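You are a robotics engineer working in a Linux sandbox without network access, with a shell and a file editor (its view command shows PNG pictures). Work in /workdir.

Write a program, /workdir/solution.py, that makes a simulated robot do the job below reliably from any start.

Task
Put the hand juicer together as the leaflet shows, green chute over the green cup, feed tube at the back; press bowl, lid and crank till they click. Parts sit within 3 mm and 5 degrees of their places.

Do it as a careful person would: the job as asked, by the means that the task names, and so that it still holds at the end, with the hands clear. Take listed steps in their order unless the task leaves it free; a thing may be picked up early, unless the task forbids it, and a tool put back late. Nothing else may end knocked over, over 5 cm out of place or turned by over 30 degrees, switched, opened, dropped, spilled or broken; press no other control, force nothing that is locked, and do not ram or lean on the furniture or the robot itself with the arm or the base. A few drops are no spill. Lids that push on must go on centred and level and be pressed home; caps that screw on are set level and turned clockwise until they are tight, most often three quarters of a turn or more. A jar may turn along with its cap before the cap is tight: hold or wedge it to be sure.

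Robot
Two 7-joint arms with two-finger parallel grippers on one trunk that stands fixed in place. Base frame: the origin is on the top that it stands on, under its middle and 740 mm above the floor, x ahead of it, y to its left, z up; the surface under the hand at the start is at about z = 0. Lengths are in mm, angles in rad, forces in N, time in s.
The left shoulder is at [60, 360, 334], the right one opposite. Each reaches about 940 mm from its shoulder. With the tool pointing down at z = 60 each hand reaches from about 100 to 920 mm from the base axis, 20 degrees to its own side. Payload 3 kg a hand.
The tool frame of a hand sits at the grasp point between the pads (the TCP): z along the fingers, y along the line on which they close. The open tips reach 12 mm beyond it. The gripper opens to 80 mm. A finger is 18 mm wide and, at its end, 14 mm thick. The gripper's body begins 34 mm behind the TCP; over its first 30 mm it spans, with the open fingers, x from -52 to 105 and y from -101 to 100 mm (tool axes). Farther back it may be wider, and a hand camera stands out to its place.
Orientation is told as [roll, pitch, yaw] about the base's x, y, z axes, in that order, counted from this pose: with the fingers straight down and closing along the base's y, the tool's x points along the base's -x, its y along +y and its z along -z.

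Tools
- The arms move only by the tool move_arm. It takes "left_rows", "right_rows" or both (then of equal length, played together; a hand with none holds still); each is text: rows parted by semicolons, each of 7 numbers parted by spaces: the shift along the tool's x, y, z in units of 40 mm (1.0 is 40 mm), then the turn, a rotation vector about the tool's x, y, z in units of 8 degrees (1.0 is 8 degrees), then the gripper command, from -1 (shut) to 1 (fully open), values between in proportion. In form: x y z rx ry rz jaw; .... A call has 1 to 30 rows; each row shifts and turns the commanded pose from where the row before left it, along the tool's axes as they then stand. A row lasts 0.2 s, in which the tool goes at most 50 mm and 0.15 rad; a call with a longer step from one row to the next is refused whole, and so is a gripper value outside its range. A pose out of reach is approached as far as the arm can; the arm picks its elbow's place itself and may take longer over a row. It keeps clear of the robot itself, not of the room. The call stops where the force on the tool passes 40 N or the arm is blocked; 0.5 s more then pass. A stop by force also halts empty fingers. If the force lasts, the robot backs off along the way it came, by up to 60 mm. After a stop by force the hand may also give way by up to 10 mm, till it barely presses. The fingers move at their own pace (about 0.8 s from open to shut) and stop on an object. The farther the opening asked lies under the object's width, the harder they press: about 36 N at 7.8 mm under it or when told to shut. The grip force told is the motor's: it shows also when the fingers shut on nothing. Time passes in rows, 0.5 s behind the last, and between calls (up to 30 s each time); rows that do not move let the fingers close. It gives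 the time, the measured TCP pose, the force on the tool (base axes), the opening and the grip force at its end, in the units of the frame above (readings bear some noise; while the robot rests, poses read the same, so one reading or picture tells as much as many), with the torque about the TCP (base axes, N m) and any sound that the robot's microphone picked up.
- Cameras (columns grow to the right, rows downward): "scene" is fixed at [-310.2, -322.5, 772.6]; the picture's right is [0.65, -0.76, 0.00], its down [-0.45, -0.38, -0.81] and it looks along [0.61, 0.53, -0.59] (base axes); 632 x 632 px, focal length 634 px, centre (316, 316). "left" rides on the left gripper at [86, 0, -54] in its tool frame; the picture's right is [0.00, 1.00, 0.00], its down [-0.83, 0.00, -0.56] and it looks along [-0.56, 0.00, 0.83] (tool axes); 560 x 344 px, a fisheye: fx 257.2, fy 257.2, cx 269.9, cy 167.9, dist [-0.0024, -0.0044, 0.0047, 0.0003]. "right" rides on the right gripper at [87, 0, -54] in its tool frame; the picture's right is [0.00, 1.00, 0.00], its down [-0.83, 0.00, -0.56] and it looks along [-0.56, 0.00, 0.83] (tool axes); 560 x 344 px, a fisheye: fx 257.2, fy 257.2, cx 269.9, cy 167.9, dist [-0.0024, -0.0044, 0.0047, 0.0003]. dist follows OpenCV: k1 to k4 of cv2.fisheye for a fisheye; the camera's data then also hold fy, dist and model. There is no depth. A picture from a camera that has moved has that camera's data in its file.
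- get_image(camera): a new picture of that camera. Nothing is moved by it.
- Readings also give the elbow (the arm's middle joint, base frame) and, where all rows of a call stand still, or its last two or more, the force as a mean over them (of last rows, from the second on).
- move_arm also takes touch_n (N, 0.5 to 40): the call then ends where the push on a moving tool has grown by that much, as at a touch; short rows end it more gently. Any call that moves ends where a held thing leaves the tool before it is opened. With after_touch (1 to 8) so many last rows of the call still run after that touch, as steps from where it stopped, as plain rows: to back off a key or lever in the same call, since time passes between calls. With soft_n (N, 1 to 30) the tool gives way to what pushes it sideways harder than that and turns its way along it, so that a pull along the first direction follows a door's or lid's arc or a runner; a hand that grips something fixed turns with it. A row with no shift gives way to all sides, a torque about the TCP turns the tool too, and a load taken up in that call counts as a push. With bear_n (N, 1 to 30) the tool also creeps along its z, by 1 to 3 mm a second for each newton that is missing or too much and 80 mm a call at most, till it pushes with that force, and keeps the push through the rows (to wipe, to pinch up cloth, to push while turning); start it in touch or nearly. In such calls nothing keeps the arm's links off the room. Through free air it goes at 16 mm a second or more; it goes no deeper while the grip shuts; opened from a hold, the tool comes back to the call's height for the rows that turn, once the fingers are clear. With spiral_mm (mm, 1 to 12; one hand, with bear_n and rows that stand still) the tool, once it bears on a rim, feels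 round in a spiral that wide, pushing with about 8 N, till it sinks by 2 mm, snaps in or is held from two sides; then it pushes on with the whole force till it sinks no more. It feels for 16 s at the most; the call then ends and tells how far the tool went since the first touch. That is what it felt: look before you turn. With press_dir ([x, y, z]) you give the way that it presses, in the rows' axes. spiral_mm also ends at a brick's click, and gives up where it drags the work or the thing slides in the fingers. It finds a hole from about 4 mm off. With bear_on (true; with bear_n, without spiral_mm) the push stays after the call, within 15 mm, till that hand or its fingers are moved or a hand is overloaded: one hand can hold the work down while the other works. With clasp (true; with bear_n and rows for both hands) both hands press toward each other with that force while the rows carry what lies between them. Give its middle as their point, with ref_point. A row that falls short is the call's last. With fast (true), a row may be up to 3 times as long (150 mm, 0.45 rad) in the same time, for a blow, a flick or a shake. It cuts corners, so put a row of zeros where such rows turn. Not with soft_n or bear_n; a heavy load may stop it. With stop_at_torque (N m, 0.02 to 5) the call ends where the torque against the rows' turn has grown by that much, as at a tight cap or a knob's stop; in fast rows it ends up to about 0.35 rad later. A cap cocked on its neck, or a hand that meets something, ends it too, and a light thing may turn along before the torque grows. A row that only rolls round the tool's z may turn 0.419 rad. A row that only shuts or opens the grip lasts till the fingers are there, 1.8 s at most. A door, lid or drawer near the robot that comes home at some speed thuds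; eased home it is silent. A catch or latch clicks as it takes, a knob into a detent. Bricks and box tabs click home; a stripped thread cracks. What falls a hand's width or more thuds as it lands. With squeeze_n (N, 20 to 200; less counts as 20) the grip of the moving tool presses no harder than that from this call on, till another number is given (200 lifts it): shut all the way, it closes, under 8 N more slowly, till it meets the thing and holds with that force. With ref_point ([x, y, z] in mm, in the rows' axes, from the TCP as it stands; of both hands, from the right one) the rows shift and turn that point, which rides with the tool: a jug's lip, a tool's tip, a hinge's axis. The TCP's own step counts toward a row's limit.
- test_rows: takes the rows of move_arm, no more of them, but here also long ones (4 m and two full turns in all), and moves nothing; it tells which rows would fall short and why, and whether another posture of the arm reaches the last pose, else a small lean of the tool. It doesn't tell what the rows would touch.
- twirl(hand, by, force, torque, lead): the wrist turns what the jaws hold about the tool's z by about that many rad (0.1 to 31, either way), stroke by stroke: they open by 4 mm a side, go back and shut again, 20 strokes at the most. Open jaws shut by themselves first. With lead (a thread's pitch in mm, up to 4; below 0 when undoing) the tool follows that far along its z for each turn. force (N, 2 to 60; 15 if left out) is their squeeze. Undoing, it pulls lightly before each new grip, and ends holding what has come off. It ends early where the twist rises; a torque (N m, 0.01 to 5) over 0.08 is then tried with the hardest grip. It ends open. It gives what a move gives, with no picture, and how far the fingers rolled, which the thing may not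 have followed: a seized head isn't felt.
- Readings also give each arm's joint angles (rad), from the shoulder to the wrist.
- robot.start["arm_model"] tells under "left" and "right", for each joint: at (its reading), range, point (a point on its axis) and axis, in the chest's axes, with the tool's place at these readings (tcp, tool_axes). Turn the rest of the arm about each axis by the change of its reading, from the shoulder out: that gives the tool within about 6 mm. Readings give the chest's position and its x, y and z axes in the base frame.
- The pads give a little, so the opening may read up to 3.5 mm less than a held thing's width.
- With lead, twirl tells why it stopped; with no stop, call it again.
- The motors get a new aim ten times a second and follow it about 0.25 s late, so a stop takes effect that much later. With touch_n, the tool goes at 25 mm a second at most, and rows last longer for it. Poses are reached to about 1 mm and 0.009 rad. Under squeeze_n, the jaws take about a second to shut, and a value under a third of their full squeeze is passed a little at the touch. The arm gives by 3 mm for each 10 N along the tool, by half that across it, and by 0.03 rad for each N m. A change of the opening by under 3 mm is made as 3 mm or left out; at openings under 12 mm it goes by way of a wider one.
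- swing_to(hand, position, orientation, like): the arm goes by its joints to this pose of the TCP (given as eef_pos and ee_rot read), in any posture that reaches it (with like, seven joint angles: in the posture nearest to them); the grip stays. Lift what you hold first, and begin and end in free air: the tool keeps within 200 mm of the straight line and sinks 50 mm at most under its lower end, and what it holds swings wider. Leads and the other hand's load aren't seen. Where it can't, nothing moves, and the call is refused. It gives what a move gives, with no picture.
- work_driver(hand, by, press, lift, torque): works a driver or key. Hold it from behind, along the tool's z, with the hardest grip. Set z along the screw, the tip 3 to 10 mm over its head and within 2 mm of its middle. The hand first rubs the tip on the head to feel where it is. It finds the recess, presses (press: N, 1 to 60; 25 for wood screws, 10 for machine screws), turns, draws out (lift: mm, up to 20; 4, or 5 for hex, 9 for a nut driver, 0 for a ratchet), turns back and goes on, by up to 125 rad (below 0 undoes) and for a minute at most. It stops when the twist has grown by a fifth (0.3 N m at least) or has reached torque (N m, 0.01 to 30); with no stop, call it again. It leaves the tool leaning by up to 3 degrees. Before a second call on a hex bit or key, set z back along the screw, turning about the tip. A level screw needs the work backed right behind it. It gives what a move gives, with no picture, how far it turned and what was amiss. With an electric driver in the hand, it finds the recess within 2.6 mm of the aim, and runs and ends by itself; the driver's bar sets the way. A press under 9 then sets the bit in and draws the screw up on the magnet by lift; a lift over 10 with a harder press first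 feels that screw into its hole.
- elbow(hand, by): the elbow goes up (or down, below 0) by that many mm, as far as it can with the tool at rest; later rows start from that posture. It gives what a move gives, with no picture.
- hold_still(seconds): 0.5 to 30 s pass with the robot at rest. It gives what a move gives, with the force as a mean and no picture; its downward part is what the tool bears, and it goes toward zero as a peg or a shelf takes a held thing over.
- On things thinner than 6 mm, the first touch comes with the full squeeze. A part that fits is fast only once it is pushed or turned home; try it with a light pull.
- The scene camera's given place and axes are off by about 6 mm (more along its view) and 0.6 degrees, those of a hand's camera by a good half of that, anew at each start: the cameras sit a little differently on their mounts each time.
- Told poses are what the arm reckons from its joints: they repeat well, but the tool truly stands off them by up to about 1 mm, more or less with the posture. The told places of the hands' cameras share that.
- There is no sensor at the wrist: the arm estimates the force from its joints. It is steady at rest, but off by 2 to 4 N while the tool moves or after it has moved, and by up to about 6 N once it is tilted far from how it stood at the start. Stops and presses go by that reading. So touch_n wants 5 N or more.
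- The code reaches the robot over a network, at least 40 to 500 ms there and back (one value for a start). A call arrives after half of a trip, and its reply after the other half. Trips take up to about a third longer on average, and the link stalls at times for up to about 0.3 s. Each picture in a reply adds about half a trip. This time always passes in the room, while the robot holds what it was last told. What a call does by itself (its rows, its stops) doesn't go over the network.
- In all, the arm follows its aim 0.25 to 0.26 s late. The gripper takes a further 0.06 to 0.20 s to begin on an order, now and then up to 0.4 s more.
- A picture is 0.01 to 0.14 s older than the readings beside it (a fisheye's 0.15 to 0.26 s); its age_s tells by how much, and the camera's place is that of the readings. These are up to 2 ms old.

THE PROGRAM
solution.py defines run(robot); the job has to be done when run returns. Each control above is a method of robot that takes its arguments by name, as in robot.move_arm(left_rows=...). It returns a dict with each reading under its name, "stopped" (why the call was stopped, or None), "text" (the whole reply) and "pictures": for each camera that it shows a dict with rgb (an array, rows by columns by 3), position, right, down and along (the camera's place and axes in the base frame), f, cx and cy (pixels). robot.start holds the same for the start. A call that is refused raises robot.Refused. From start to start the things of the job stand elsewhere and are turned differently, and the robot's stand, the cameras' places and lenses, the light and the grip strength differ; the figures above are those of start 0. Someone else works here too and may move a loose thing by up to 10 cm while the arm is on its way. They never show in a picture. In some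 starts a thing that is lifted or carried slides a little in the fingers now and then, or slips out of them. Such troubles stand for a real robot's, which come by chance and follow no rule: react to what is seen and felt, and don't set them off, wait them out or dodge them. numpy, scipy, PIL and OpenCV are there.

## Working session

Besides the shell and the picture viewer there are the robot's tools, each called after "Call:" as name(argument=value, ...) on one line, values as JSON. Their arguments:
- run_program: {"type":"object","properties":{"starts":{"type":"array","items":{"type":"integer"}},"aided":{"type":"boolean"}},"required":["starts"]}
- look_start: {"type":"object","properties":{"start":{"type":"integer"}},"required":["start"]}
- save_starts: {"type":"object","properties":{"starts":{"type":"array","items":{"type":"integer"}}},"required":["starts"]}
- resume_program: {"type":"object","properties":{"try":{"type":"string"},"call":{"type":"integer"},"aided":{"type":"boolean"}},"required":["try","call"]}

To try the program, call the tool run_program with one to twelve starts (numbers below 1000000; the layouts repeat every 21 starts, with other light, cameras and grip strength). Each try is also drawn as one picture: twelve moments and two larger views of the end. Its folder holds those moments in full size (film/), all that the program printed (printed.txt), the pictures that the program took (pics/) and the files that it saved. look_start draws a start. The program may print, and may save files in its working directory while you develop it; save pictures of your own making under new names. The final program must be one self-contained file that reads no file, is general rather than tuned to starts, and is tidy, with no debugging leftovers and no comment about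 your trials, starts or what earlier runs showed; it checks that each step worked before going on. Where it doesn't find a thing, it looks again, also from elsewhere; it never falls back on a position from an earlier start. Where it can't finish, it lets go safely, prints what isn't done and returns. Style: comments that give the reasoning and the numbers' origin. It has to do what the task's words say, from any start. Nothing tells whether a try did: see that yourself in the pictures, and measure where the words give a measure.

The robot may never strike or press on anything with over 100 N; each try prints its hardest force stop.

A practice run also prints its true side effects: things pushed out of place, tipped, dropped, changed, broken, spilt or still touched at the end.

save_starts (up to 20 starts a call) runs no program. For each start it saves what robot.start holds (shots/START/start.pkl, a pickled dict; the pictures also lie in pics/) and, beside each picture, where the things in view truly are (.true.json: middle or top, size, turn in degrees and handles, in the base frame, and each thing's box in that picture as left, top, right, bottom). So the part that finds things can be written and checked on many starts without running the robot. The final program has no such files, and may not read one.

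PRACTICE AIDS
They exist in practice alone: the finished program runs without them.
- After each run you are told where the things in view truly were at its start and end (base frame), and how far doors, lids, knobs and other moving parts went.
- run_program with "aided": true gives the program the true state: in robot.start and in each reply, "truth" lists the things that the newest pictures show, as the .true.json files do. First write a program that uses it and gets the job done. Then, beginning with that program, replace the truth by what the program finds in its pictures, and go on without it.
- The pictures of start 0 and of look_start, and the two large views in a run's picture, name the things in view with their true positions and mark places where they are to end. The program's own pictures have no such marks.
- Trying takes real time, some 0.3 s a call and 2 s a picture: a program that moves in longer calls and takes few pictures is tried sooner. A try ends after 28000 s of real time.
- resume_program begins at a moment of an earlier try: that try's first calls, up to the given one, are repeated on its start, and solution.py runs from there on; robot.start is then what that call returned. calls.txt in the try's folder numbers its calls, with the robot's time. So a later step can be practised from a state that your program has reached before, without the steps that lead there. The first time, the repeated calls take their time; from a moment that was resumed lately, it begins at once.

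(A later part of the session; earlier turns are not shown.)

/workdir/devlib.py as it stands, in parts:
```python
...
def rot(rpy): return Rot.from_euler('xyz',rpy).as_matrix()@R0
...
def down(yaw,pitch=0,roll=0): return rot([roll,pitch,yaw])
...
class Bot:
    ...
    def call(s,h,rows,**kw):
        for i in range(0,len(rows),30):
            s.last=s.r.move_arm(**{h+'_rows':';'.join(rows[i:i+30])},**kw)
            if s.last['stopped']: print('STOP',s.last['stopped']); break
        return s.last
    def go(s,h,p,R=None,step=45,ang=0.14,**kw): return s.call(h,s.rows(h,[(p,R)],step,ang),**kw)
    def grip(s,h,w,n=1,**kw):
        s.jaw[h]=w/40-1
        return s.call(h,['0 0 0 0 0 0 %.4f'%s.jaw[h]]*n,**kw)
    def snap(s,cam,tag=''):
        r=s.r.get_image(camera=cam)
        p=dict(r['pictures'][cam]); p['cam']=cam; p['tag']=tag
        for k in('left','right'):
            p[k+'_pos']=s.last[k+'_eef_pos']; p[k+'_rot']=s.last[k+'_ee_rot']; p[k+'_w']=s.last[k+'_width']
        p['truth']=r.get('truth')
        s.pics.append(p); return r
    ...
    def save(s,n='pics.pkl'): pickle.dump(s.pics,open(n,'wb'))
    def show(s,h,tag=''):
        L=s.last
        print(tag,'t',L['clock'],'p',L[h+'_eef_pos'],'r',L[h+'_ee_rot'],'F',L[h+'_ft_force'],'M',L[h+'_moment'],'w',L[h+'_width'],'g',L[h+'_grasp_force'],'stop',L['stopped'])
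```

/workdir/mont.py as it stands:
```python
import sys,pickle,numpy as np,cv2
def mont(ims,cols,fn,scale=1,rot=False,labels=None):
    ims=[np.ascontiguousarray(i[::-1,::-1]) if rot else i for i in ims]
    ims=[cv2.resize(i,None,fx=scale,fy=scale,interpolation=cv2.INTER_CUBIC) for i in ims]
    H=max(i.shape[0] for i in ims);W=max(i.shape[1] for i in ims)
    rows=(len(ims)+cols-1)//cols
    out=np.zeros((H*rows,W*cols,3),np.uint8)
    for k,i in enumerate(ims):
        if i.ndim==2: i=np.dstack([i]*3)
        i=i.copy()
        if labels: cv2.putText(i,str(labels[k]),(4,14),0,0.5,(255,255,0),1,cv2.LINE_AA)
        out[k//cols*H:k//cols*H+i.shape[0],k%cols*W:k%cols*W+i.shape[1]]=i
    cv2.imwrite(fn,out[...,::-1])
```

View /workdir/tmp/a.png

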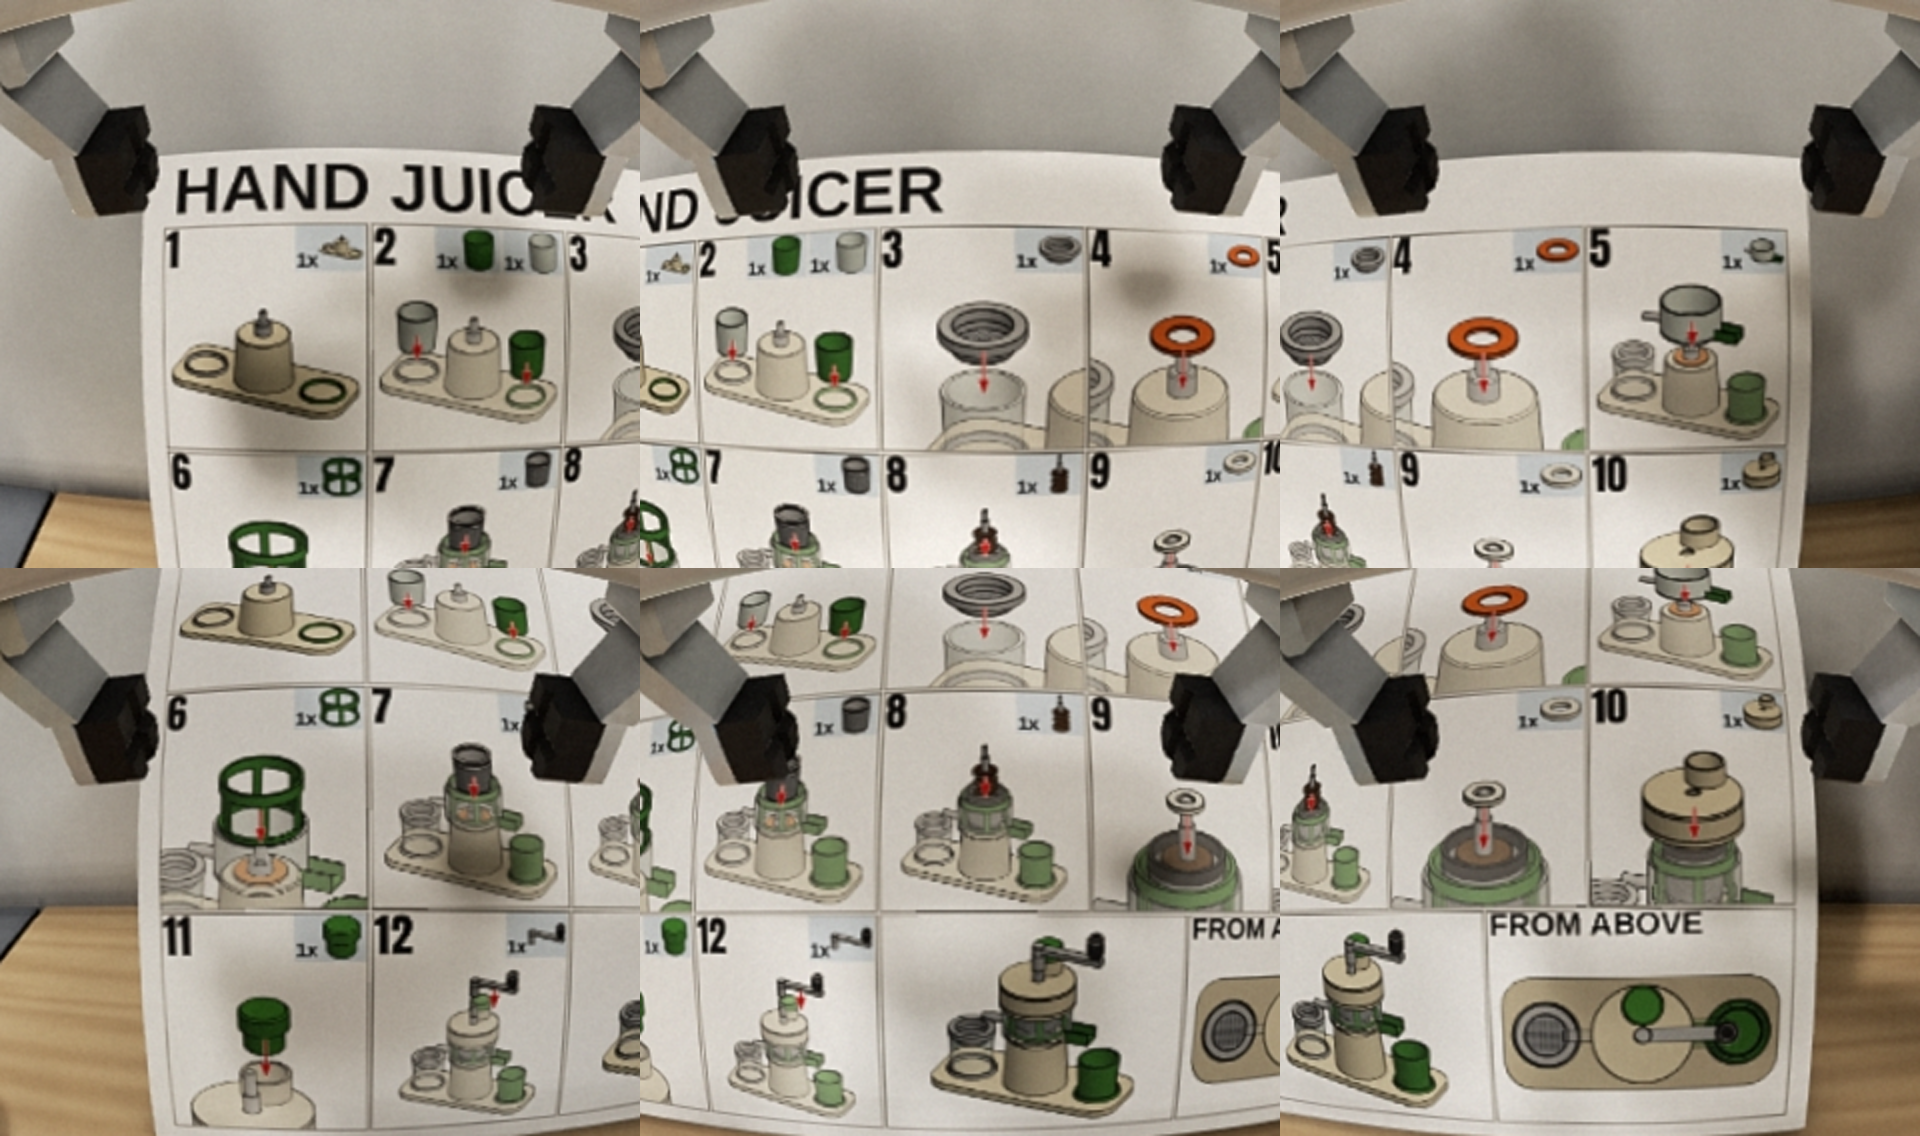

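View /workdir/tmp/b.png

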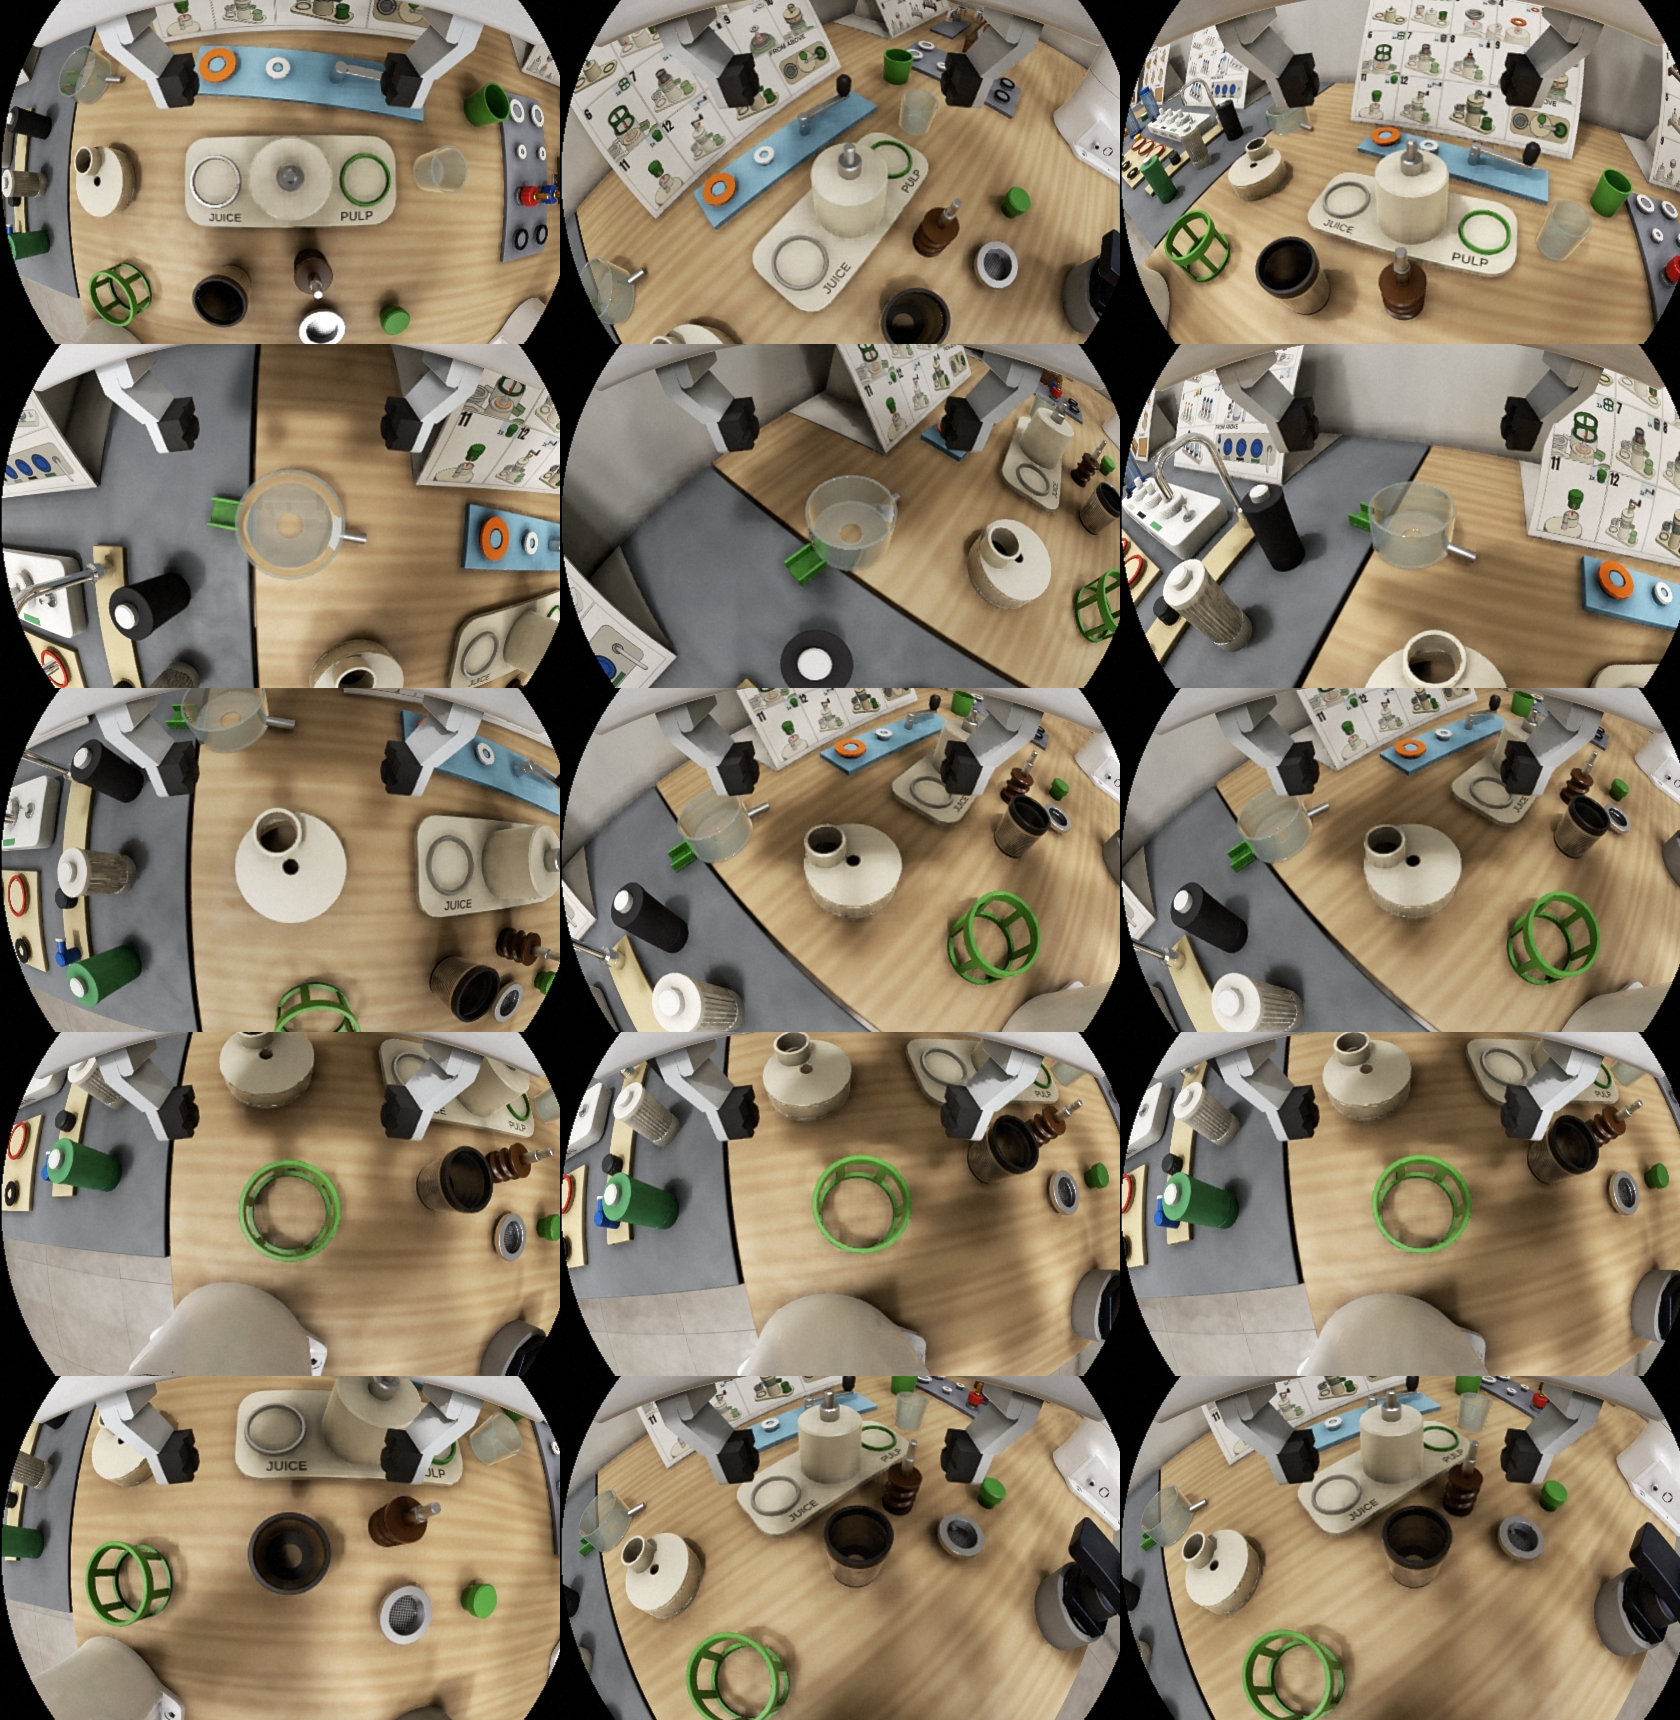

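```bash
cd /workdir && cat > vis.py <<'E'
import numpy as np, cv2, pickle
from scipy.spatial.transform import Rotation as Rot
from scipy.optimize import least_squares
from devlib import rot
class Cam:
    def __init__(s,p,fix=None):
        s.rgb=p['rgb']; s.pos=np.array(p['position'],float); s.R=np.array([p['right'],p['down'],p['along']]).T
        u,_,vt=np.linalg.svd(s.R); s.R=u@vt
        s.f=p['f']; s.c=np.array([p['cx'],p['cy']]); s.k=np.array(p['dist']) if 'dist' in p else None
        if fix is not None:
            s.pos=s.pos+s.R@fix[:3]; s.R=s.R@Rot.from_rotvec(fix[3:6]).as_matrix()
            if len(fix)>6: s.f=s.f*(1+fix[6])
            if len(fix)>7: s.k=s.k+np.array([fix[7],0,0,0])
    def proj(s,P):
        q=(np.asarray(P,float)-s.pos)@s.R
        if s.k is None: return s.c+s.f*q[...,:2]/q[...,2:]
        r=np.hypot(q[...,0],q[...,1])+1e-9; t=np.arctan2(r,q[...,2]); t2=t*t; k=s.k
        d=t*(1+t2*(k[0]+t2*(k[1]+t2*(k[2]+t2*k[3]))))
        return s.c+q[...,:2]*(s.f*d/r)[...,None]
    def ray(s,uv):
        m=(np.asarray(uv,float)-s.c)/s.f
        if s.k is None: q=np.concatenate([m,np.ones_like(m[...,:1])],-1)
        else:
            d=np.linalg.norm(m,axis=-1)+1e-9; t=d.copy(); k=s.k
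            for _ in range(5):
                t2=t*t; t=d/(1+t2*(k[0]+t2*(k[1]+t2*(k[2]+t2*k[3]))))
            q=np.concatenate([m*(np.sin(t)/d)[...,None],np.cos(t)[...,None]],-1)
        q=q@s.R.T
        return q/np.linalg.norm(q,axis=-1,keepdims=True)
    def onz(s,uv,z):
        r=s.ray(uv); return s.pos+r*((z-s.pos[2])/r[...,2:])
def matches(P):
    sift=cv2.SIFT_create(contrastThreshold=0.02)
    F=[]
    for p in P:
        g=cv2.cvtColor(p['rgb'],cv2.COLOR_RGB2GRAY); m=np.full(g.shape,255,np.uint8)
        m[228:,70:205]=0; m[228:,350:490]=0; m[315:]=0
        yy,xx=np.mgrid[:344,:560]; m[np.hypot(xx-280,yy-168)>270]=0
        k,d=sift.detectAndCompute(g,m); F.append((np.array([x.pt for x in k])-0.25,d))
    C=[Cam(p) for p in P]; M=[]
    bf=cv2.BFMatcher()
    for i in range(len(P)):
        for j in range(i):
            mm=[a for a,b in bf.knnMatch(F[i][1],F[j][1],k=2) if a.distance<0.75*b.distance]
            if len(mm)<8 or np.linalg.norm(C[i].pos-C[j].pos)<20: continue
            a=F[i][0][[m.queryIdx for m in mm]]; b=F[j][0][[m.trainIdx for m in mm]]
            e,d1,d2=epi(C[i],C[j],a,b)
            ok=(abs(e)<8)&(d1>50)&(d2>50)&(d1<700)&(d2<700)
            if ok.sum()>=8: M.append((i,j,a[ok],b[ok]))
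    return M
def epi(A,B,a,b):
    u=A.ray(a); v=B.ray(b); w=B.pos-A.pos; n=np.cross(u,v); nn=(n*n).sum(1)
    d1=(np.cross(w,v)*n).sum(1)/nn; d2=(np.cross(w,u)*n).sum(1)/nn
    return (n@w)/np.sqrt(nn)/np.hypot(d1,d2)*257,d1,d2
def ba(P,lens=False,per=True,M=None,sp=0.4,sr=0.001):
    M=M or matches(P); n=len(P); nf=8 if lens else 6
    def cams(x):
        out=[]
        for i,p in enumerate(P):
            f=x[:nf].copy()
            if per: f[:6]+=x[nf+6*i:nf+6*i+6]
            out.append(Cam(p,f))
        return out
    def res(x):
        C=cams(x); r=np.concatenate([epi(C[i],C[j],a,b)[0] for i,j,a,b in M])/0.4
        r=np.sign(r)*np.sqrt(np.log1p(r*r))
        pr=[x[:6]/np.array([3,3,3,.006,.006,.006])]
        if per: pr.append((x[nf:].reshape(-1,6)/np.array([sp]*3+[sr]*3)).ravel())
        return np.concatenate([r]+pr)
    x=np.zeros(nf+(6*n if per else 0))
    sc=np.array([1,1,1,.003,.003,.003,.003,.003][:nf]+([1,1,1,.003,.003,.003]*n if per else []))
    o=least_squares(res,x,x_scale=sc,max_nfev=25)
    C=cams(o.x); r=np.concatenate([epi(C[i],C[j],a,b)[0] for i,j,a,b in M])
    cov=np.linalg.inv(o.jac.T@o.jac)
    print('n',len(r),'med',np.median(abs(r)).round(3),'fix',o.x[:nf].round(4),'sd',np.sqrt(np.diag(cov))[:nf].round(4))
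    return o.x,C
E
python3 -c "
from vis import *
np.set_printoptions(suppress=True,linewidth=200)
P=pickle.load(open('runs/003_start5/pics.pkl','rb'))
M=matches(P); print(len(M))
ba(P,False,False,M); ba(P,True,False,M); x,C=ba(P,True,True,M); print(x[8:].reshape(-1,6).round(4))
for p in P[:8]:
    R=rot(p['left_rot']); print(R.T@(p['position']-p['left_pos']), (R.T@p['along']).round(4),(R.T@p['right']).round(4),p['age_s'])
"
```

```text
66
n 2286 med 0.343 fix [ 1.2637  1.9223  2.3444 -0.0028  0.0016  0.0003] sd [0.1523 0.1531 0.1387 0.0003 0.0003 0.0001]
n 2286 med 0.334 fix [ 1.1402  1.4043  1.427  -0.0046  0.0021  0.0004  0.0057 -0.0036] sd [0.1537 0.178  0.3049 0.0004 0.0003 0.0001 0.0011 0.0007]
n 2286 med 0.205 fix [ 0.651   1.4644  1.3749 -0.0035  0.0034  0.0014  0.0029 -0.0014] sd [0.3962 0.3667 0.567  0.0009 0.0008 0.0006 0.0018 0.001 ]
[[ 0.0476 -0.3174 -0.2138  0.0019  0.0007  0.0002]
 [-0.0101  0.0428  0.0369  0.      0.     -0.0003]
 [-0.4213 -0.3152 -0.4171 -0.0004 -0.0006  0.0004]
 [ 0.3382  0.2381  0.1866  0.0004  0.0004 -0.0005]
 [ 0.1724 -0.1664  0.4256 -0.0009  0.0003  0.0001]
 [ 0.1367  0.068   0.3074 -0.0002  0.0001  0.0003]
 [ 0.0538 -0.0764  0.0285  0.0003 -0.0004  0.0005]
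 [-0.2183 -0.2818  0.1831  0.0001 -0.0006  0.0002]
 [ 0.228   0.1612 -0.2042 -0.0004  0.0018 -0.0005]
 [ 0.0234  0.1736 -0.1684  0.0001 -0.0006  0.0002]
 [-0.0702  0.2586 -0.0124 -0.0007  0.0003  0.0005]
 [-0.0533  0.1998 -0.0193 -0.0001 -0.0003 -0.001 ]
 [ 0.267  -0.1448 -0.2145  0.0002  0.0005 -0.0002]
 [ 0.1144  0.0557  0.1406 -0.0001  0.0002 -0.0001]
 [ 0.1814  0.048   0.0231  0.0002  0.0003 -0.    ]
 [-0.3751  0.0107 -0.2137 -0.0003 -0.0005 -0.0007]
 [ 0.1573  0.1271 -0.0863 -0.0002  0.0001  0.0002]
 [ 0.077   0.0046  0.2631  0.0002 -0.0001 -0.0003]
 [-0.1191  0.0948 -0.051  -0.0001  0.0001  0.0009]
 [-0.1312 -0.131   0.0111 -0.0001 -0.0005  0.    ]
 [-0.3869 -0.0242  0.0193 -0.     -0.0011  0.0001]]
[ 85.46937102  -0.8634028  -54.26694346] [-0.5662 -0.0028  0.8243] [0.0002 1.     0.0036] 0.163
[ 85.49739337  -1.4002946  -54.60498972] [-0.5632  0.      0.8262] [-0.0006  1.     -0.0004] 0.186
[ 85.40235267  -0.98330221 -54.02602405] [-0.5648 -0.0008  0.8253] [0.0004 1.     0.0013] 0.187
[ 85.4541702   -1.19105682 -54.37164867] [-0.5631  0.      0.8264] [0.0003 1.     0.0002] 0.167
[ 85.54443892  -1.57995802 -54.18046422] [-0.5635  0.0003  0.8261] [ 0.      1.     -0.0003] 0.169
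[ 85.83940896  -1.52278835 -53.89264314] [-0.5655 -0.0021  0.8247] [-0.0004  1.      0.0023] 0.177
[ 86.78647018  -1.55396753 -54.4638759 ] [-0.565  -0.      0.8251] [0.0003 1.     0.0002] 0.168
[ 85.07866949  -0.42450896 -54.55474122] [-0.5625  0.0025  0.8269] [ 0.0035  1.     -0.0005] 0.188
```

```bash
cd /workdir && cat > solution.py <<'E'
import sys,os
sys.path.insert(0,'/workdir')
from devlib import *
np.set_printoptions(suppress=True,precision=4,linewidth=200)
def run(robot):
    b=Bot(robot)
    def cam():
        p=b.snap('left')['pictures']['left']; R=rot(b.last['left_ee_rot'])
        print('    cam',p['position'],p['along'],p['right'],'rel',R.T@(p['position']-b.last['left_eef_pos']))
    b.go('left',[400,250,250],down(0.3)); b.show('left'); cam(); cam()
    for i in range(3):
        b.last=robot.hold_still(seconds=0.5); b.show('left'); cam()
    print('zero rows')
    for i in range(3):
        b.call('left',['0 0 0 0 0 0 1']*2); b.show('left'); cam()
    print('0.3 mm steps')
    for i in range(8):
        b.call('left',['0 0.0075 0 0 0 0 1']); b.show('left'); cam()
    print('go to the same pose again')
    for i in range(4):
        b.go('left',[400,250,250],down(0)); b.show('left'); cam()
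    print('back and forth')
    for i in range(4):
        b.call('left',['0 1 0 0 0 0 1']*2); b.show('left'); cam()
        b.call('left',['0 -1 0 0 0 0 1']*2); b.show('left'); cam()
    for w in (80,60,40,20,0):
        b.grip('left',w); b.show('left'); b.snap('left','w')
    # touch the table
    b.go('left',[230,-20+0,150],down(0)) if False else None
    b.go('left',[230,220,200],down(0))
    b.go('left',[260,200,30],down(0))
    for w in (0,80):
        b.grip('left',w)
        for tn in (5,15):
            b.call('left',['0 0 0.05 0 0 0 %f'%b.jaw['left']]*15,touch_n=tn); b.show('left'); print(b.last['text'][:300]); 
            b.last=robot.hold_still(seconds=0.5); b.show('left')
            b.call('left',['0 0 0 0 0 0 %f'%b.jaw['left']]*2); b.show('left')
            b.go('left',[260,200,30],down(0)); b.show('left')
    b.go('left',[330,120,300],down(0))
    b.go('right',[330,-150,300],down(1.57,-0.6)); b.show('right'); b.snap('right')
    b.go('left',[330,120,300],down(1.57)); b.snap('right')
    b.save()
E
```

```text
(no output)
```

Call:
run_program(starts=[3], aided=true)

```text
start 3: the program ran to its end; ended at 97 s after 90 calls; force stops 0; side effects: none; picture: runs/004_start3/film.png
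truly, at the start (base frame, mm): juicer stand middle [324.0, 86.0, 58.0], turned -81.0 degrees; clear juice cup middle [380.0, -123.0, 26.0], turned -4.0 degrees; green pulp cup middle [359.0, -201.0, 26.0], turned -88.0 degrees; pip sieve middle [159.0, 45.0, 9.0], turned -36.0 degrees; orange sealing ring middle [462.0, 101.0, 20.0], turned -86.0 degrees; green wiper cage middle [220.0, 339.0, 26.0], turned -97.0 degrees; steel strainer middle [96.0, 144.0, 31.0], turned 154.0 degrees; brown auger middle [258.0, -155.0, 48.0], turned 111.0 degrees; white thrust washer middle [467.0, 26.0, 20.0], turned -86.0 degrees; green pusher middle [547.0, -213.0, 16.0], turned -55.0 degrees; juicing bowl middle [479.0, 325.0, 23.0], turned 87.0 degrees; juicer lid middle [366.0, 330.0, 26.0], turned -87.0 degrees; crank middle [103.0, -88.0, 9.0], turned -125.0 degrees; leaflet middle [649.0, 108.0, 133.0], turned -90.0 degrees; large white ring middle [458.0, -278.0, 20.0], turned -90.0 degrees; large white ring middle [458.0, -342.0, 20.0], turned -90.0 degrees
truly, at the end (base frame, mm): juicer stand middle [324.0, 86.0, 58.0], turned -81.0 degrees; clear juice cup middle [380.0, -123.0, 26.0], turned -4.0 degrees; green pulp cup middle [359.0, -201.0, 26.0], turned -88.0 degrees; pip sieve middle [159.0, 45.0, 9.0], turned -36.0 degrees; orange sealing ring middle [462.0, 101.0, 20.0], turned -86.0 degrees; green wiper cage middle [220.0, 339.0, 26.0], turned -97.0 degrees; steel strainer middle [96.0, 144.0, 31.0], turned 154.0 degrees; brown auger middle [258.0, -155.0, 48.0], turned 111.0 degrees; white thrust washer middle [467.0, 26.0, 20.0], turned -86.0 degrees; green pusher middle [547.0, -213.0, 16.0], turned -55.0 degrees; juicing bowl middle [479.0, 325.0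, 23.0], turned 87.0 degrees; juicer lid middle [366.0, 330.0, 26.0], turned -87.0 degrees; crank middle [103.0, -88.0, 9.0], turned -125.0 degrees; red valve middle [325.0, -278.0, 41.0], turned -90.0 degrees; small white ring middle [393.0, -278.0, 20.0], turned -90.0 degrees; black sealing washer middle [258.0, -278.0, 21.0], turned -90.0 degrees
grasp_force: 30.3
left_joint angles: [-0.387, -1.712, 1.415, 3.033, 1.419, 1.742, -0.284]
left_elbow: [-201.0, 166.2, 302.1]
left 
 t 69.0 p [266.1, 217.8, 165.4] r [0.009, 0.016, -0.002] F [-0.3, -0.1, 1.1] M [0.05, 0.1, 0.09] w 0.0 g 30.8 stop None
 t 70.3 p [266.1, 217.8, 165.4] r [0.009, 0.016, -0.002] F [-0.2, 0.0, 1.2] M [0.05, 0.11, 0.09] w 0.0 g 31.4 stop None
 t 71.3 p [267.0, 213.5, 143.5] r [0.012, 0.019, -0.002] F [0.7, 0.2, -0.1] M [0.09, 0.15, 0.05] w 0.0 g 31.3 stop None
 t 77.1 p [267.3, 213.2, 113.7] r [0.012, 0.019, -0.002] F [0.6, -2.4, 0.3] M [0.36, 0.14, 0.11] w 79.6 g 0.1 stop None
clock: 77.1
left_eef_pos: [267.3, 213.2, 113.7]
left_ee_rot: [0.012, 0.019, -0.002]
left_ft_force: [0.6, -2.4, 0.3]
left_moment: [0.36, 0.14, 0.11]
left_width: 79.6
left_grasp_force: 0.1
left_joint angles: [-0.368, -1.466, 1.6, 3.035, 1.574, 1.48, -0.26]
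left_elbow: [-204.0, 170.0, 365.2]
right_eef_
 t 78.5 p [267.3, 213.2, 113.7] r [0.012, 0.019, -0.002] F [0.5, -2.3, 0.1] M [0.37, 0.13, 0.1] w 79.6 g 0.0 stop None
 t 79.8 p [267.3, 213.2, 113.7] r [0.012, 0.019, -0.002] F [0.5, -2.2, 0.2] M [0.36, 0.12, 0.1] w 79.6 g 0.2 stop None
 t 81.2 p [258.2, 200.5, 29.6] r [-0.002, 0.004, 0.0] F [-0.6, -1.0, 0.4] M [0.05, -0.1, -0.02] w 79.6 g 0.0 stop None
STOP stopped in row 6 (left hand): the force on the tool changed by as much as was asked; the commanded pose now lies on the row's line, as far along as the tool got
 t 83.3 p [258.8, 201.3, 24.1] r [-0.007, 0.002, -0.004] F [-1.1, -0.1, 2.7] M [-0.04, 0.02, 0.02] w 79.6 g 0.1 stop stopped in row 6 (left hand): the force on the tool changed by as much as was asked; the commanded pose now lies on the row's line, as far along as the tool got
clock: 83.3
left_eef_pos: [258.8, 201.3, 24.1]
left_ee_rot: [-0.007, 0.002, -0.004]
left_ft_force: [-1.1, -0.1, 2.7]
left_moment: [-0.04, 0.02, 0.02]
left_width: 79.6
left_grasp_force: 0.1
left_joint angles: [-0.485, -1.271, 1.977, 2.953, 1.923, 1.204, -0.305]
left_elbow: [-180.0, 148.1, 396.0]
righ
 t 84.7 p [258.9, 201.3, 24.2] r [-0.005, 0.002, -0.003] F [-0.7, 0.2, 2.3] M [-0.01, 0.02, 0.03] w 79.6 g 0.1 stop None
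 t 85.9 p [258.9, 201.3, 24.2] r [-0.005, 0.002, -0.002] F [-0.7, 0.2, 2.6] M [-0.03, 0.02, 0.02] w 79.6 g 0.2 stop None
 t 87.0 p [259.5, 199.0, 29.3] r [0.005, -0.005, 0.005] F [-0.4, -1.3, -0.3] M [0.09, 0.06, -0.03] w 79.6 g 0.1 stop None
 t 92.5 p [330.0, -149.5, 300.4] r [0.0, -0.597, 1.573] F [-0.1, -1.7, 0.0] M [0.34, -0.03, -0.08] w 80.0 g 0.0 stop None
```

```bash
cd /workdir && cut -c1-170 runs/004_start3/printed.txt | head -85; python3 -c "
from mont import *
P=pickle.load(open('runs/004_start3/pics.pkl','rb'))
mont([p['rgb'] for p in P[-7:]][::1][:1]+[p['rgb'] for p in P[-3:]],2,'tmp/b.png',1.5,True)
"
```

```text
 t 1.8 p [400.1, 250.1, 249.3] r [0.0, -0.002, 0.3] F [-0.2, -0.5, 0.1] M [0.11, 0.09, 0.0] w 80.0 g 0.1 stop None
    cam [316.1 224.6 303.7] [ 0.5362  0.1651 -0.8278] [-0.2926  0.9562  0.0012] rel [ 87.6751   0.4626 -54.5755]
    cam [316.2 224.7 303.8] [ 0.5361  0.1651 -0.8279] [-0.2924  0.9563  0.0014] rel [ 87.5498   0.5286 -54.6752]
 t 4.1 p [400.3, 250.1, 249.4] r [0.002, 0.002, 0.298] F [0.1, -0.5, 0.9] M [0.11, 0.1, -0.03] w 80.0 g 0.1 stop None
    cam [316.2 224.7 303.8] [ 0.5361  0.1651 -0.828 ] [-0.2923  0.9563  0.0014] rel [ 87.9596   0.5204 -54.2233]
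 t 5.9 p [400.3, 250.1, 249.4] r [0.002, 0.002, 0.298] F [0.0, -0.5, 1.1] M [0.12, 0.1, -0.04] w 80.0 g 0.0 stop None
    cam [316.2 224.7 303.8] [ 0.5361  0.1651 -0.8279] [-0.2923  0.9563  0.0014] rel [ 87.9596   0.5204 -54.2233]
 t 7.7 p [400.3, 250.1, 249.4] r [0.002, 0.002, 0.298] F [0.1, -0.5, 0.9] M [0.12, 0.1, -0.03] w 80.0 g 0.0 stop None
    cam [316.2 224.7 303.8] [ 0.5361  0.1651 -0.8279] [-0.2924  0.9563  0.0014] rel [ 87.9596   0.5204 -54.2233]
zero rows
 t 9.4 p [400.3, 250.1, 249.4] r [0.002, 0.002, 0.298] F [0.1, -0.4, 0.9] M [0.1, 0.11, -0.03] w 80.0 g 0.0 stop None
    cam [316.2 224.7 303.8] [ 0.5361  0.1651 -0.828 ] [-0.2924  0.9563  0.0014] rel [ 87.9596   0.5204 -54.2233]
 t 11.2 p [400.3, 250.1, 249.4] r [0.002, 0.002, 0.298] F [0.2, -0.3, 0.9] M [0.08, 0.11, -0.04] w 80.0 g 0.0 stop None
    cam [316.2 224.7 303.8] [ 0.5361  0.1651 -0.828 ] [-0.2924  0.9563  0.0014] rel [ 87.9596   0.5204 -54.2233]
 t 12.9 p [400.3, 250.1, 249.4] r [0.002, 0.002, 0.298] F [0.1, -0.5, 0.9] M [0.11, 0.1, -0.03] w 80.0 g 0.0 stop None
    cam [316.2 224.7 303.8] [ 0.5361  0.1651 -0.828 ] [-0.2924  0.9563  0.0014] rel [ 87.9596   0.5204 -54.2233]
0.3 mm steps
 t 14.5 p [400.3, 250.1, 249.4] r [0.002, 0.002, 0.298] F [0.2, -0.4, 0.9] M [0.09, 0.09, -0.04] w 80.0 g 0.1 stop None
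    cam [316.2 224.7 303.8] [ 0.5361  0.1651 -0.828 ] [-0.2923  0.9563  0.0014] rel [ 87.9596   0.5204 -54.2233]
 t 16.0 p [400.3, 250.1, 249.4] r [0.002, 0.002, 0.298] F [0.2, -0.5, 1.0] M [0.1, 0.1, -0.04] w 80.0 g 0.0 stop None
    cam [316.2 224.7 303.8] [ 0.5361  0.1651 -0.828 ] [-0.2923  0.9563  0.0014] rel [ 87.9596   0.5204 -54.2233]
 t 17.5 p [400.3, 251.1, 249.3] r [0.0, 0.002, 0.298] F [0.0, 0.0, 1.1] M [0.06, 0.07, -0.05] w 80.0 g 0.1 stop None
    cam [316.1 225.7 304. ] [ 0.5358  0.1649 -0.8281] [-0.2925  0.9563  0.0012] rel [ 88.0558   0.4414 -54.524 ]
 t 19.0 p [400.3, 251.0, 249.3] r [0.002, 0.002, 0.298] F [0.0, -0.1, 1.0] M [0.08, 0.07, -0.04] w 80.0 g 0.0 stop None
    cam [316.1 225.7 304. ] [ 0.5358  0.1649 -0.8282] [-0.2925  0.9563  0.0012] rel [ 88.0265   0.646  -54.5229]
 t 20.5 p [400.3, 251.0, 249.3] r [0.002, 0.002, 0.298] F [0.0, -0.1, 1.0] M [0.07, 0.06, -0.05] w 80.0 g 0.1 stop None
    cam [316.1 225.7 304. ] [ 0.5358  0.1649 -0.8282] [-0.2925  0.9563  0.0012] rel [ 88.0265   0.646  -54.5229]
 t 22.1 p [399.8, 252.1, 249.1] r [0.0, 0.002, 0.298] F [0.6, 0.0, 0.3] M [0.03, 0.12, -0.06] w 80.0 g 0.0 stop None
    cam [315.8 226.4 303.8] [ 0.5357  0.1649 -0.8281] [-0.2925  0.9563  0.0013] rel [ 87.9527   0.0959 -54.5242]
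 t 23.6 p [399.8, 252.0, 249.1] r [0.002, 0.002, 0.298] F [0.6, -0.1, 0.3] M [0.03, 0.13, -0.05] w 80.0 g 0.1 stop None
    cam [315.9 226.4 303.8] [ 0.5357  0.1649 -0.8281] [-0.2925  0.9563  0.0013] rel [ 87.8278   0.2711 -54.524 ]
 t 25.2 p [399.8, 252.0, 249.1] r [0.002, 0.002, 0.298] F [0.5, 0.0, 0.4] M [0.02, 0.1, -0.06] w 80.0 g 0.0 stop None
    cam [315.8 226.4 303.7] [ 0.5356  0.165  -0.8282] [-0.2925  0.9563  0.0013] rel [ 87.9232   0.3003 -54.4238]
go to the same pose again
 t 27.1 p [400.5, 249.9, 250.2] r [0.002, 0.002, 0.0] F [-0.2, -0.8, 1.1] M [0.03, 0.0, 0.09] w 80.0 g 0.0 stop None
    cam [312.4 250.  304.6] [ 0.5607  0.0015 -0.8281] [-0.0012  1.      0.0011] rel [ 88.2086   0.2084 -54.2234]
 t 28.6 p [398.8, 250.6, 249.9] r [-0.005, -0.007, 0.004] F [0.1, 0.1, 0.2] M [-0.02, 0.04, 0.08] w 80.0 g 0.1 stop None
    cam [310.6 250.7 303.9] [ 0.566  -0.0019 -0.8244] [-0.0013  1.     -0.0032] rel [ 87.8187   0.1797 -54.6176]
 t 30.1 p [401.3, 249.5, 249.9] r [0.002, 0.002, -0.004] F [0.0, -1.1, 0.6] M [0.0, 0.01, 0.11] w 80.0 g 0.0 stop None
    cam [313.1 250.  304.6] [ 0.5606 -0.002  -0.8282] [0.005  1.     0.0011] rel [ 88.3105   0.2562 -54.5231]
 t 31.8 p [399.8, 250.6, 250.0] r [0.0, 0.002, -0.004] F [-0.7, -0.6, -0.2] M [-0.05, -0.08, 0.07] w 80.0 g 0.0 stop None
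    cam [311.8 250.9 304.5] [ 0.561  -0.0017 -0.8278] [0.005  1.     0.0012] rel [ 88.1093  -0.052  -54.3239]
back and forth
 t 33.5 p [399.3, 330.2, 250.5] r [-0.003, 0.002, 0.004] F [0.1, -1.3, 0.7] M [0.08, 0.08, -0.06] w 80.0 g 0.1 stop None
    cam [311.2 330.  305. ] [ 0.5602  0.0017 -0.8283] [-0.003  1.    -0.   ] rel [ 88.2089  -0.0106 -54.3239]
 t 35.2 p [399.2, 249.8, 250.6] r [0.004, 0.0, 0.007] F [0.3, -0.2, 0.5] M [0.18, 0.24, 0.04] w 80.0 g 0.0 stop None
    cam [311.1 249.5 305.1] [ 0.5605  0.002  -0.8281] [-0.003   1.      0.0004] rel [ 88.0999   0.5347 -54.4983]
 t 37.0 p [398.7, 330.3, 250.5] r [-0.003, 0.002, 0.004] F [0.0, -1.1, 0.2] M [0.15, -0.14, -0.04] w 80.0 g 0.1 stop None
    cam [311.  330.2 304.9] [ 0.5606  0.0018 -0.8281] [-0.0033  1.     -0.    ] rel [ 87.8083   0.0881 -54.225 ]
 t 38.7 p [398.9, 249.8, 250.4] r [0.003, 0.0, 0.007] F [0.0, -1.8, -0.6] M [0.06, 0.02, -0.01] w 80.0 g 0.0 stop None
    cam [311.1 249.8 304.8] [ 0.5606  0.0025 -0.8281] [-0.0036  1.      0.0005] rel [ 87.7978   0.7778 -54.3979]
 t 40.5 p [399.0, 330.0, 250.7] r [-0.003, 0.002, 0.004] F [-0.2, -0.3, 0.9] M [0.15, 0.16, -0.08] w 80.0 g 0.1 stop None
    cam [311.3 329.6 305.2] [ 0.5604  0.0016 -0.8282] [-0.0028  1.      0.0001] rel [ 87.8097  -0.2122 -54.3241]
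 t 42.1 p [399.2, 250.1, 250.1] r [0.003, 0.002, 0.007] F [-1.1, -1.0, -0.4] M [0.05, 0.04, -0.02] w 80.0 g 0.0 stop None
    cam [311.2 249.8 305.2] [ 0.5609  0.0017 -0.8279] [-0.0027  1.      0.0003] rel [ 88.11     0.4808 -54.9227]
 t 43.9 p [398.7, 330.0, 250.6] r [-0.004, 0.002, 0.004] F [0.9, -2.5, -1.4] M [0.22, 0.05, 0.21] w 80.0 g 0.1 stop None
    cam [310.8 329.9 304.8] [ 0.5606  0.0019 -0.8281] [-0.0028  1.      0.0003] rel [ 88.0079   0.0355 -54.0247]
 t 45.8 p [399.4, 249.9, 250.2] r [0.002, 0.002, 0.005] F [-1.1, -0.7, 0.1] M [0.13, 0.06, 0.03] w 80.0 g 0.1 stop None
    cam [311.5 250.2 304.6] [ 0.5607  0.0018 -0.828 ] [-0.0028  1.      0.0003] rel [ 88.006    0.8479 -54.2225]
 t 47.4 p [399.4, 250.3, 250.2] r [0.0, 0.002, 0.005] F [-0.7, -0.8, 0.2] M [0.14, 0.12, 0.04] w 80.0 g 0.0 stop None
 t 49.0 p [399.4, 250.3, 250.2] r [0.0, 0.002, 0.005] F [-1.0, -0.8, 0.2] M [0.16, 0.09, 0.03] w 60.0 g 0.0 stop None
 t 50.8 p [399.4, 250.3, 250.2] r [0.0, 0.002, 0.005] F [-0.8, -0.9, 0.1] M [0.15, 0.11, 0.03] w 40.0 g 0.0 stop None
 t 52.6 p [399.4, 250.3, 250.2] r [0.0, 0.002, 0.005] F [-0.9, -0.8, 0.2] M [0.15, 0.1, 0.03] w 20.0 g 0.0 stop None
 t 54.3 p [399.4, 250.3, 250.2] r [0.0, 0.002, 0.005] F [-0.7, -0.7, 0.2] M [0.13, 0.11, 0.03] w 0.0 g 31.1 stop None
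 t 61.5 p [263.1, 220.9, 188.7] r [0.003, 0.005, -0.002] F [-1.1, -0.3, 0.9] M [-0.08, -0.03, -0.04] w 0.0 g 30.9 stop None
clock: 61.5
left_eef_pos: [263.1, 220.9, 188.7]
left_ee_rot: [0.003, 0.005, -0.002]
left_ft_force: [-1.1, -0.3, 0.9]
left_moment: [-0.08, -0.03, -0.04]
left_width: 0.0
left_grasp_force: 30.9
left_joint angles: [-0.389, -1.723, 1.304, 3.037, 1.318, 1.754, -0.29]
left_elbow: [-201.9, 167.0, 308.0]
lef
 t 62.9 p [263.1, 220.9, 188.7] r [0.003, 0.005, -0.002] F [-1.0, -0.2, 0.9] M [-0.09, -0.03, -0.05] w 0.0 g 30.9 stop None
 t 64.1 p [263.1, 220.9, 188.7] r [0.003, 0.005, -0.002] F [-1.0, -0.2, 0.9] M [-0.07, -0.03, -0.05] w 0.0 g 31.0 stop None
 t 65.2 p [263.6, 218.4, 178.8] r [0.01, 0.016, -0.002] F [-0.2, 0.1, 1.7] M [0.05, 0.08, 0.11] w 0.0 g 30.4 stop None
 t 67.6 p [266.1, 217.8, 165.3] r [0.009, 0.016, -0.002] F [-0.3, -0.1, 1.3] M [0.05, 0.09, 0.09] w 0.0 g 30.3 stop None
clock: 67.6
left_eef_pos: [266.1, 217.8, 165.3]
left_ee_rot: [0.009, 0.016, -0.002]
left_ft_force: [-0.3, -0.1, 1.3]
left_moment: [0.05, 0.09, 0.09]
left_width: 0.0
```

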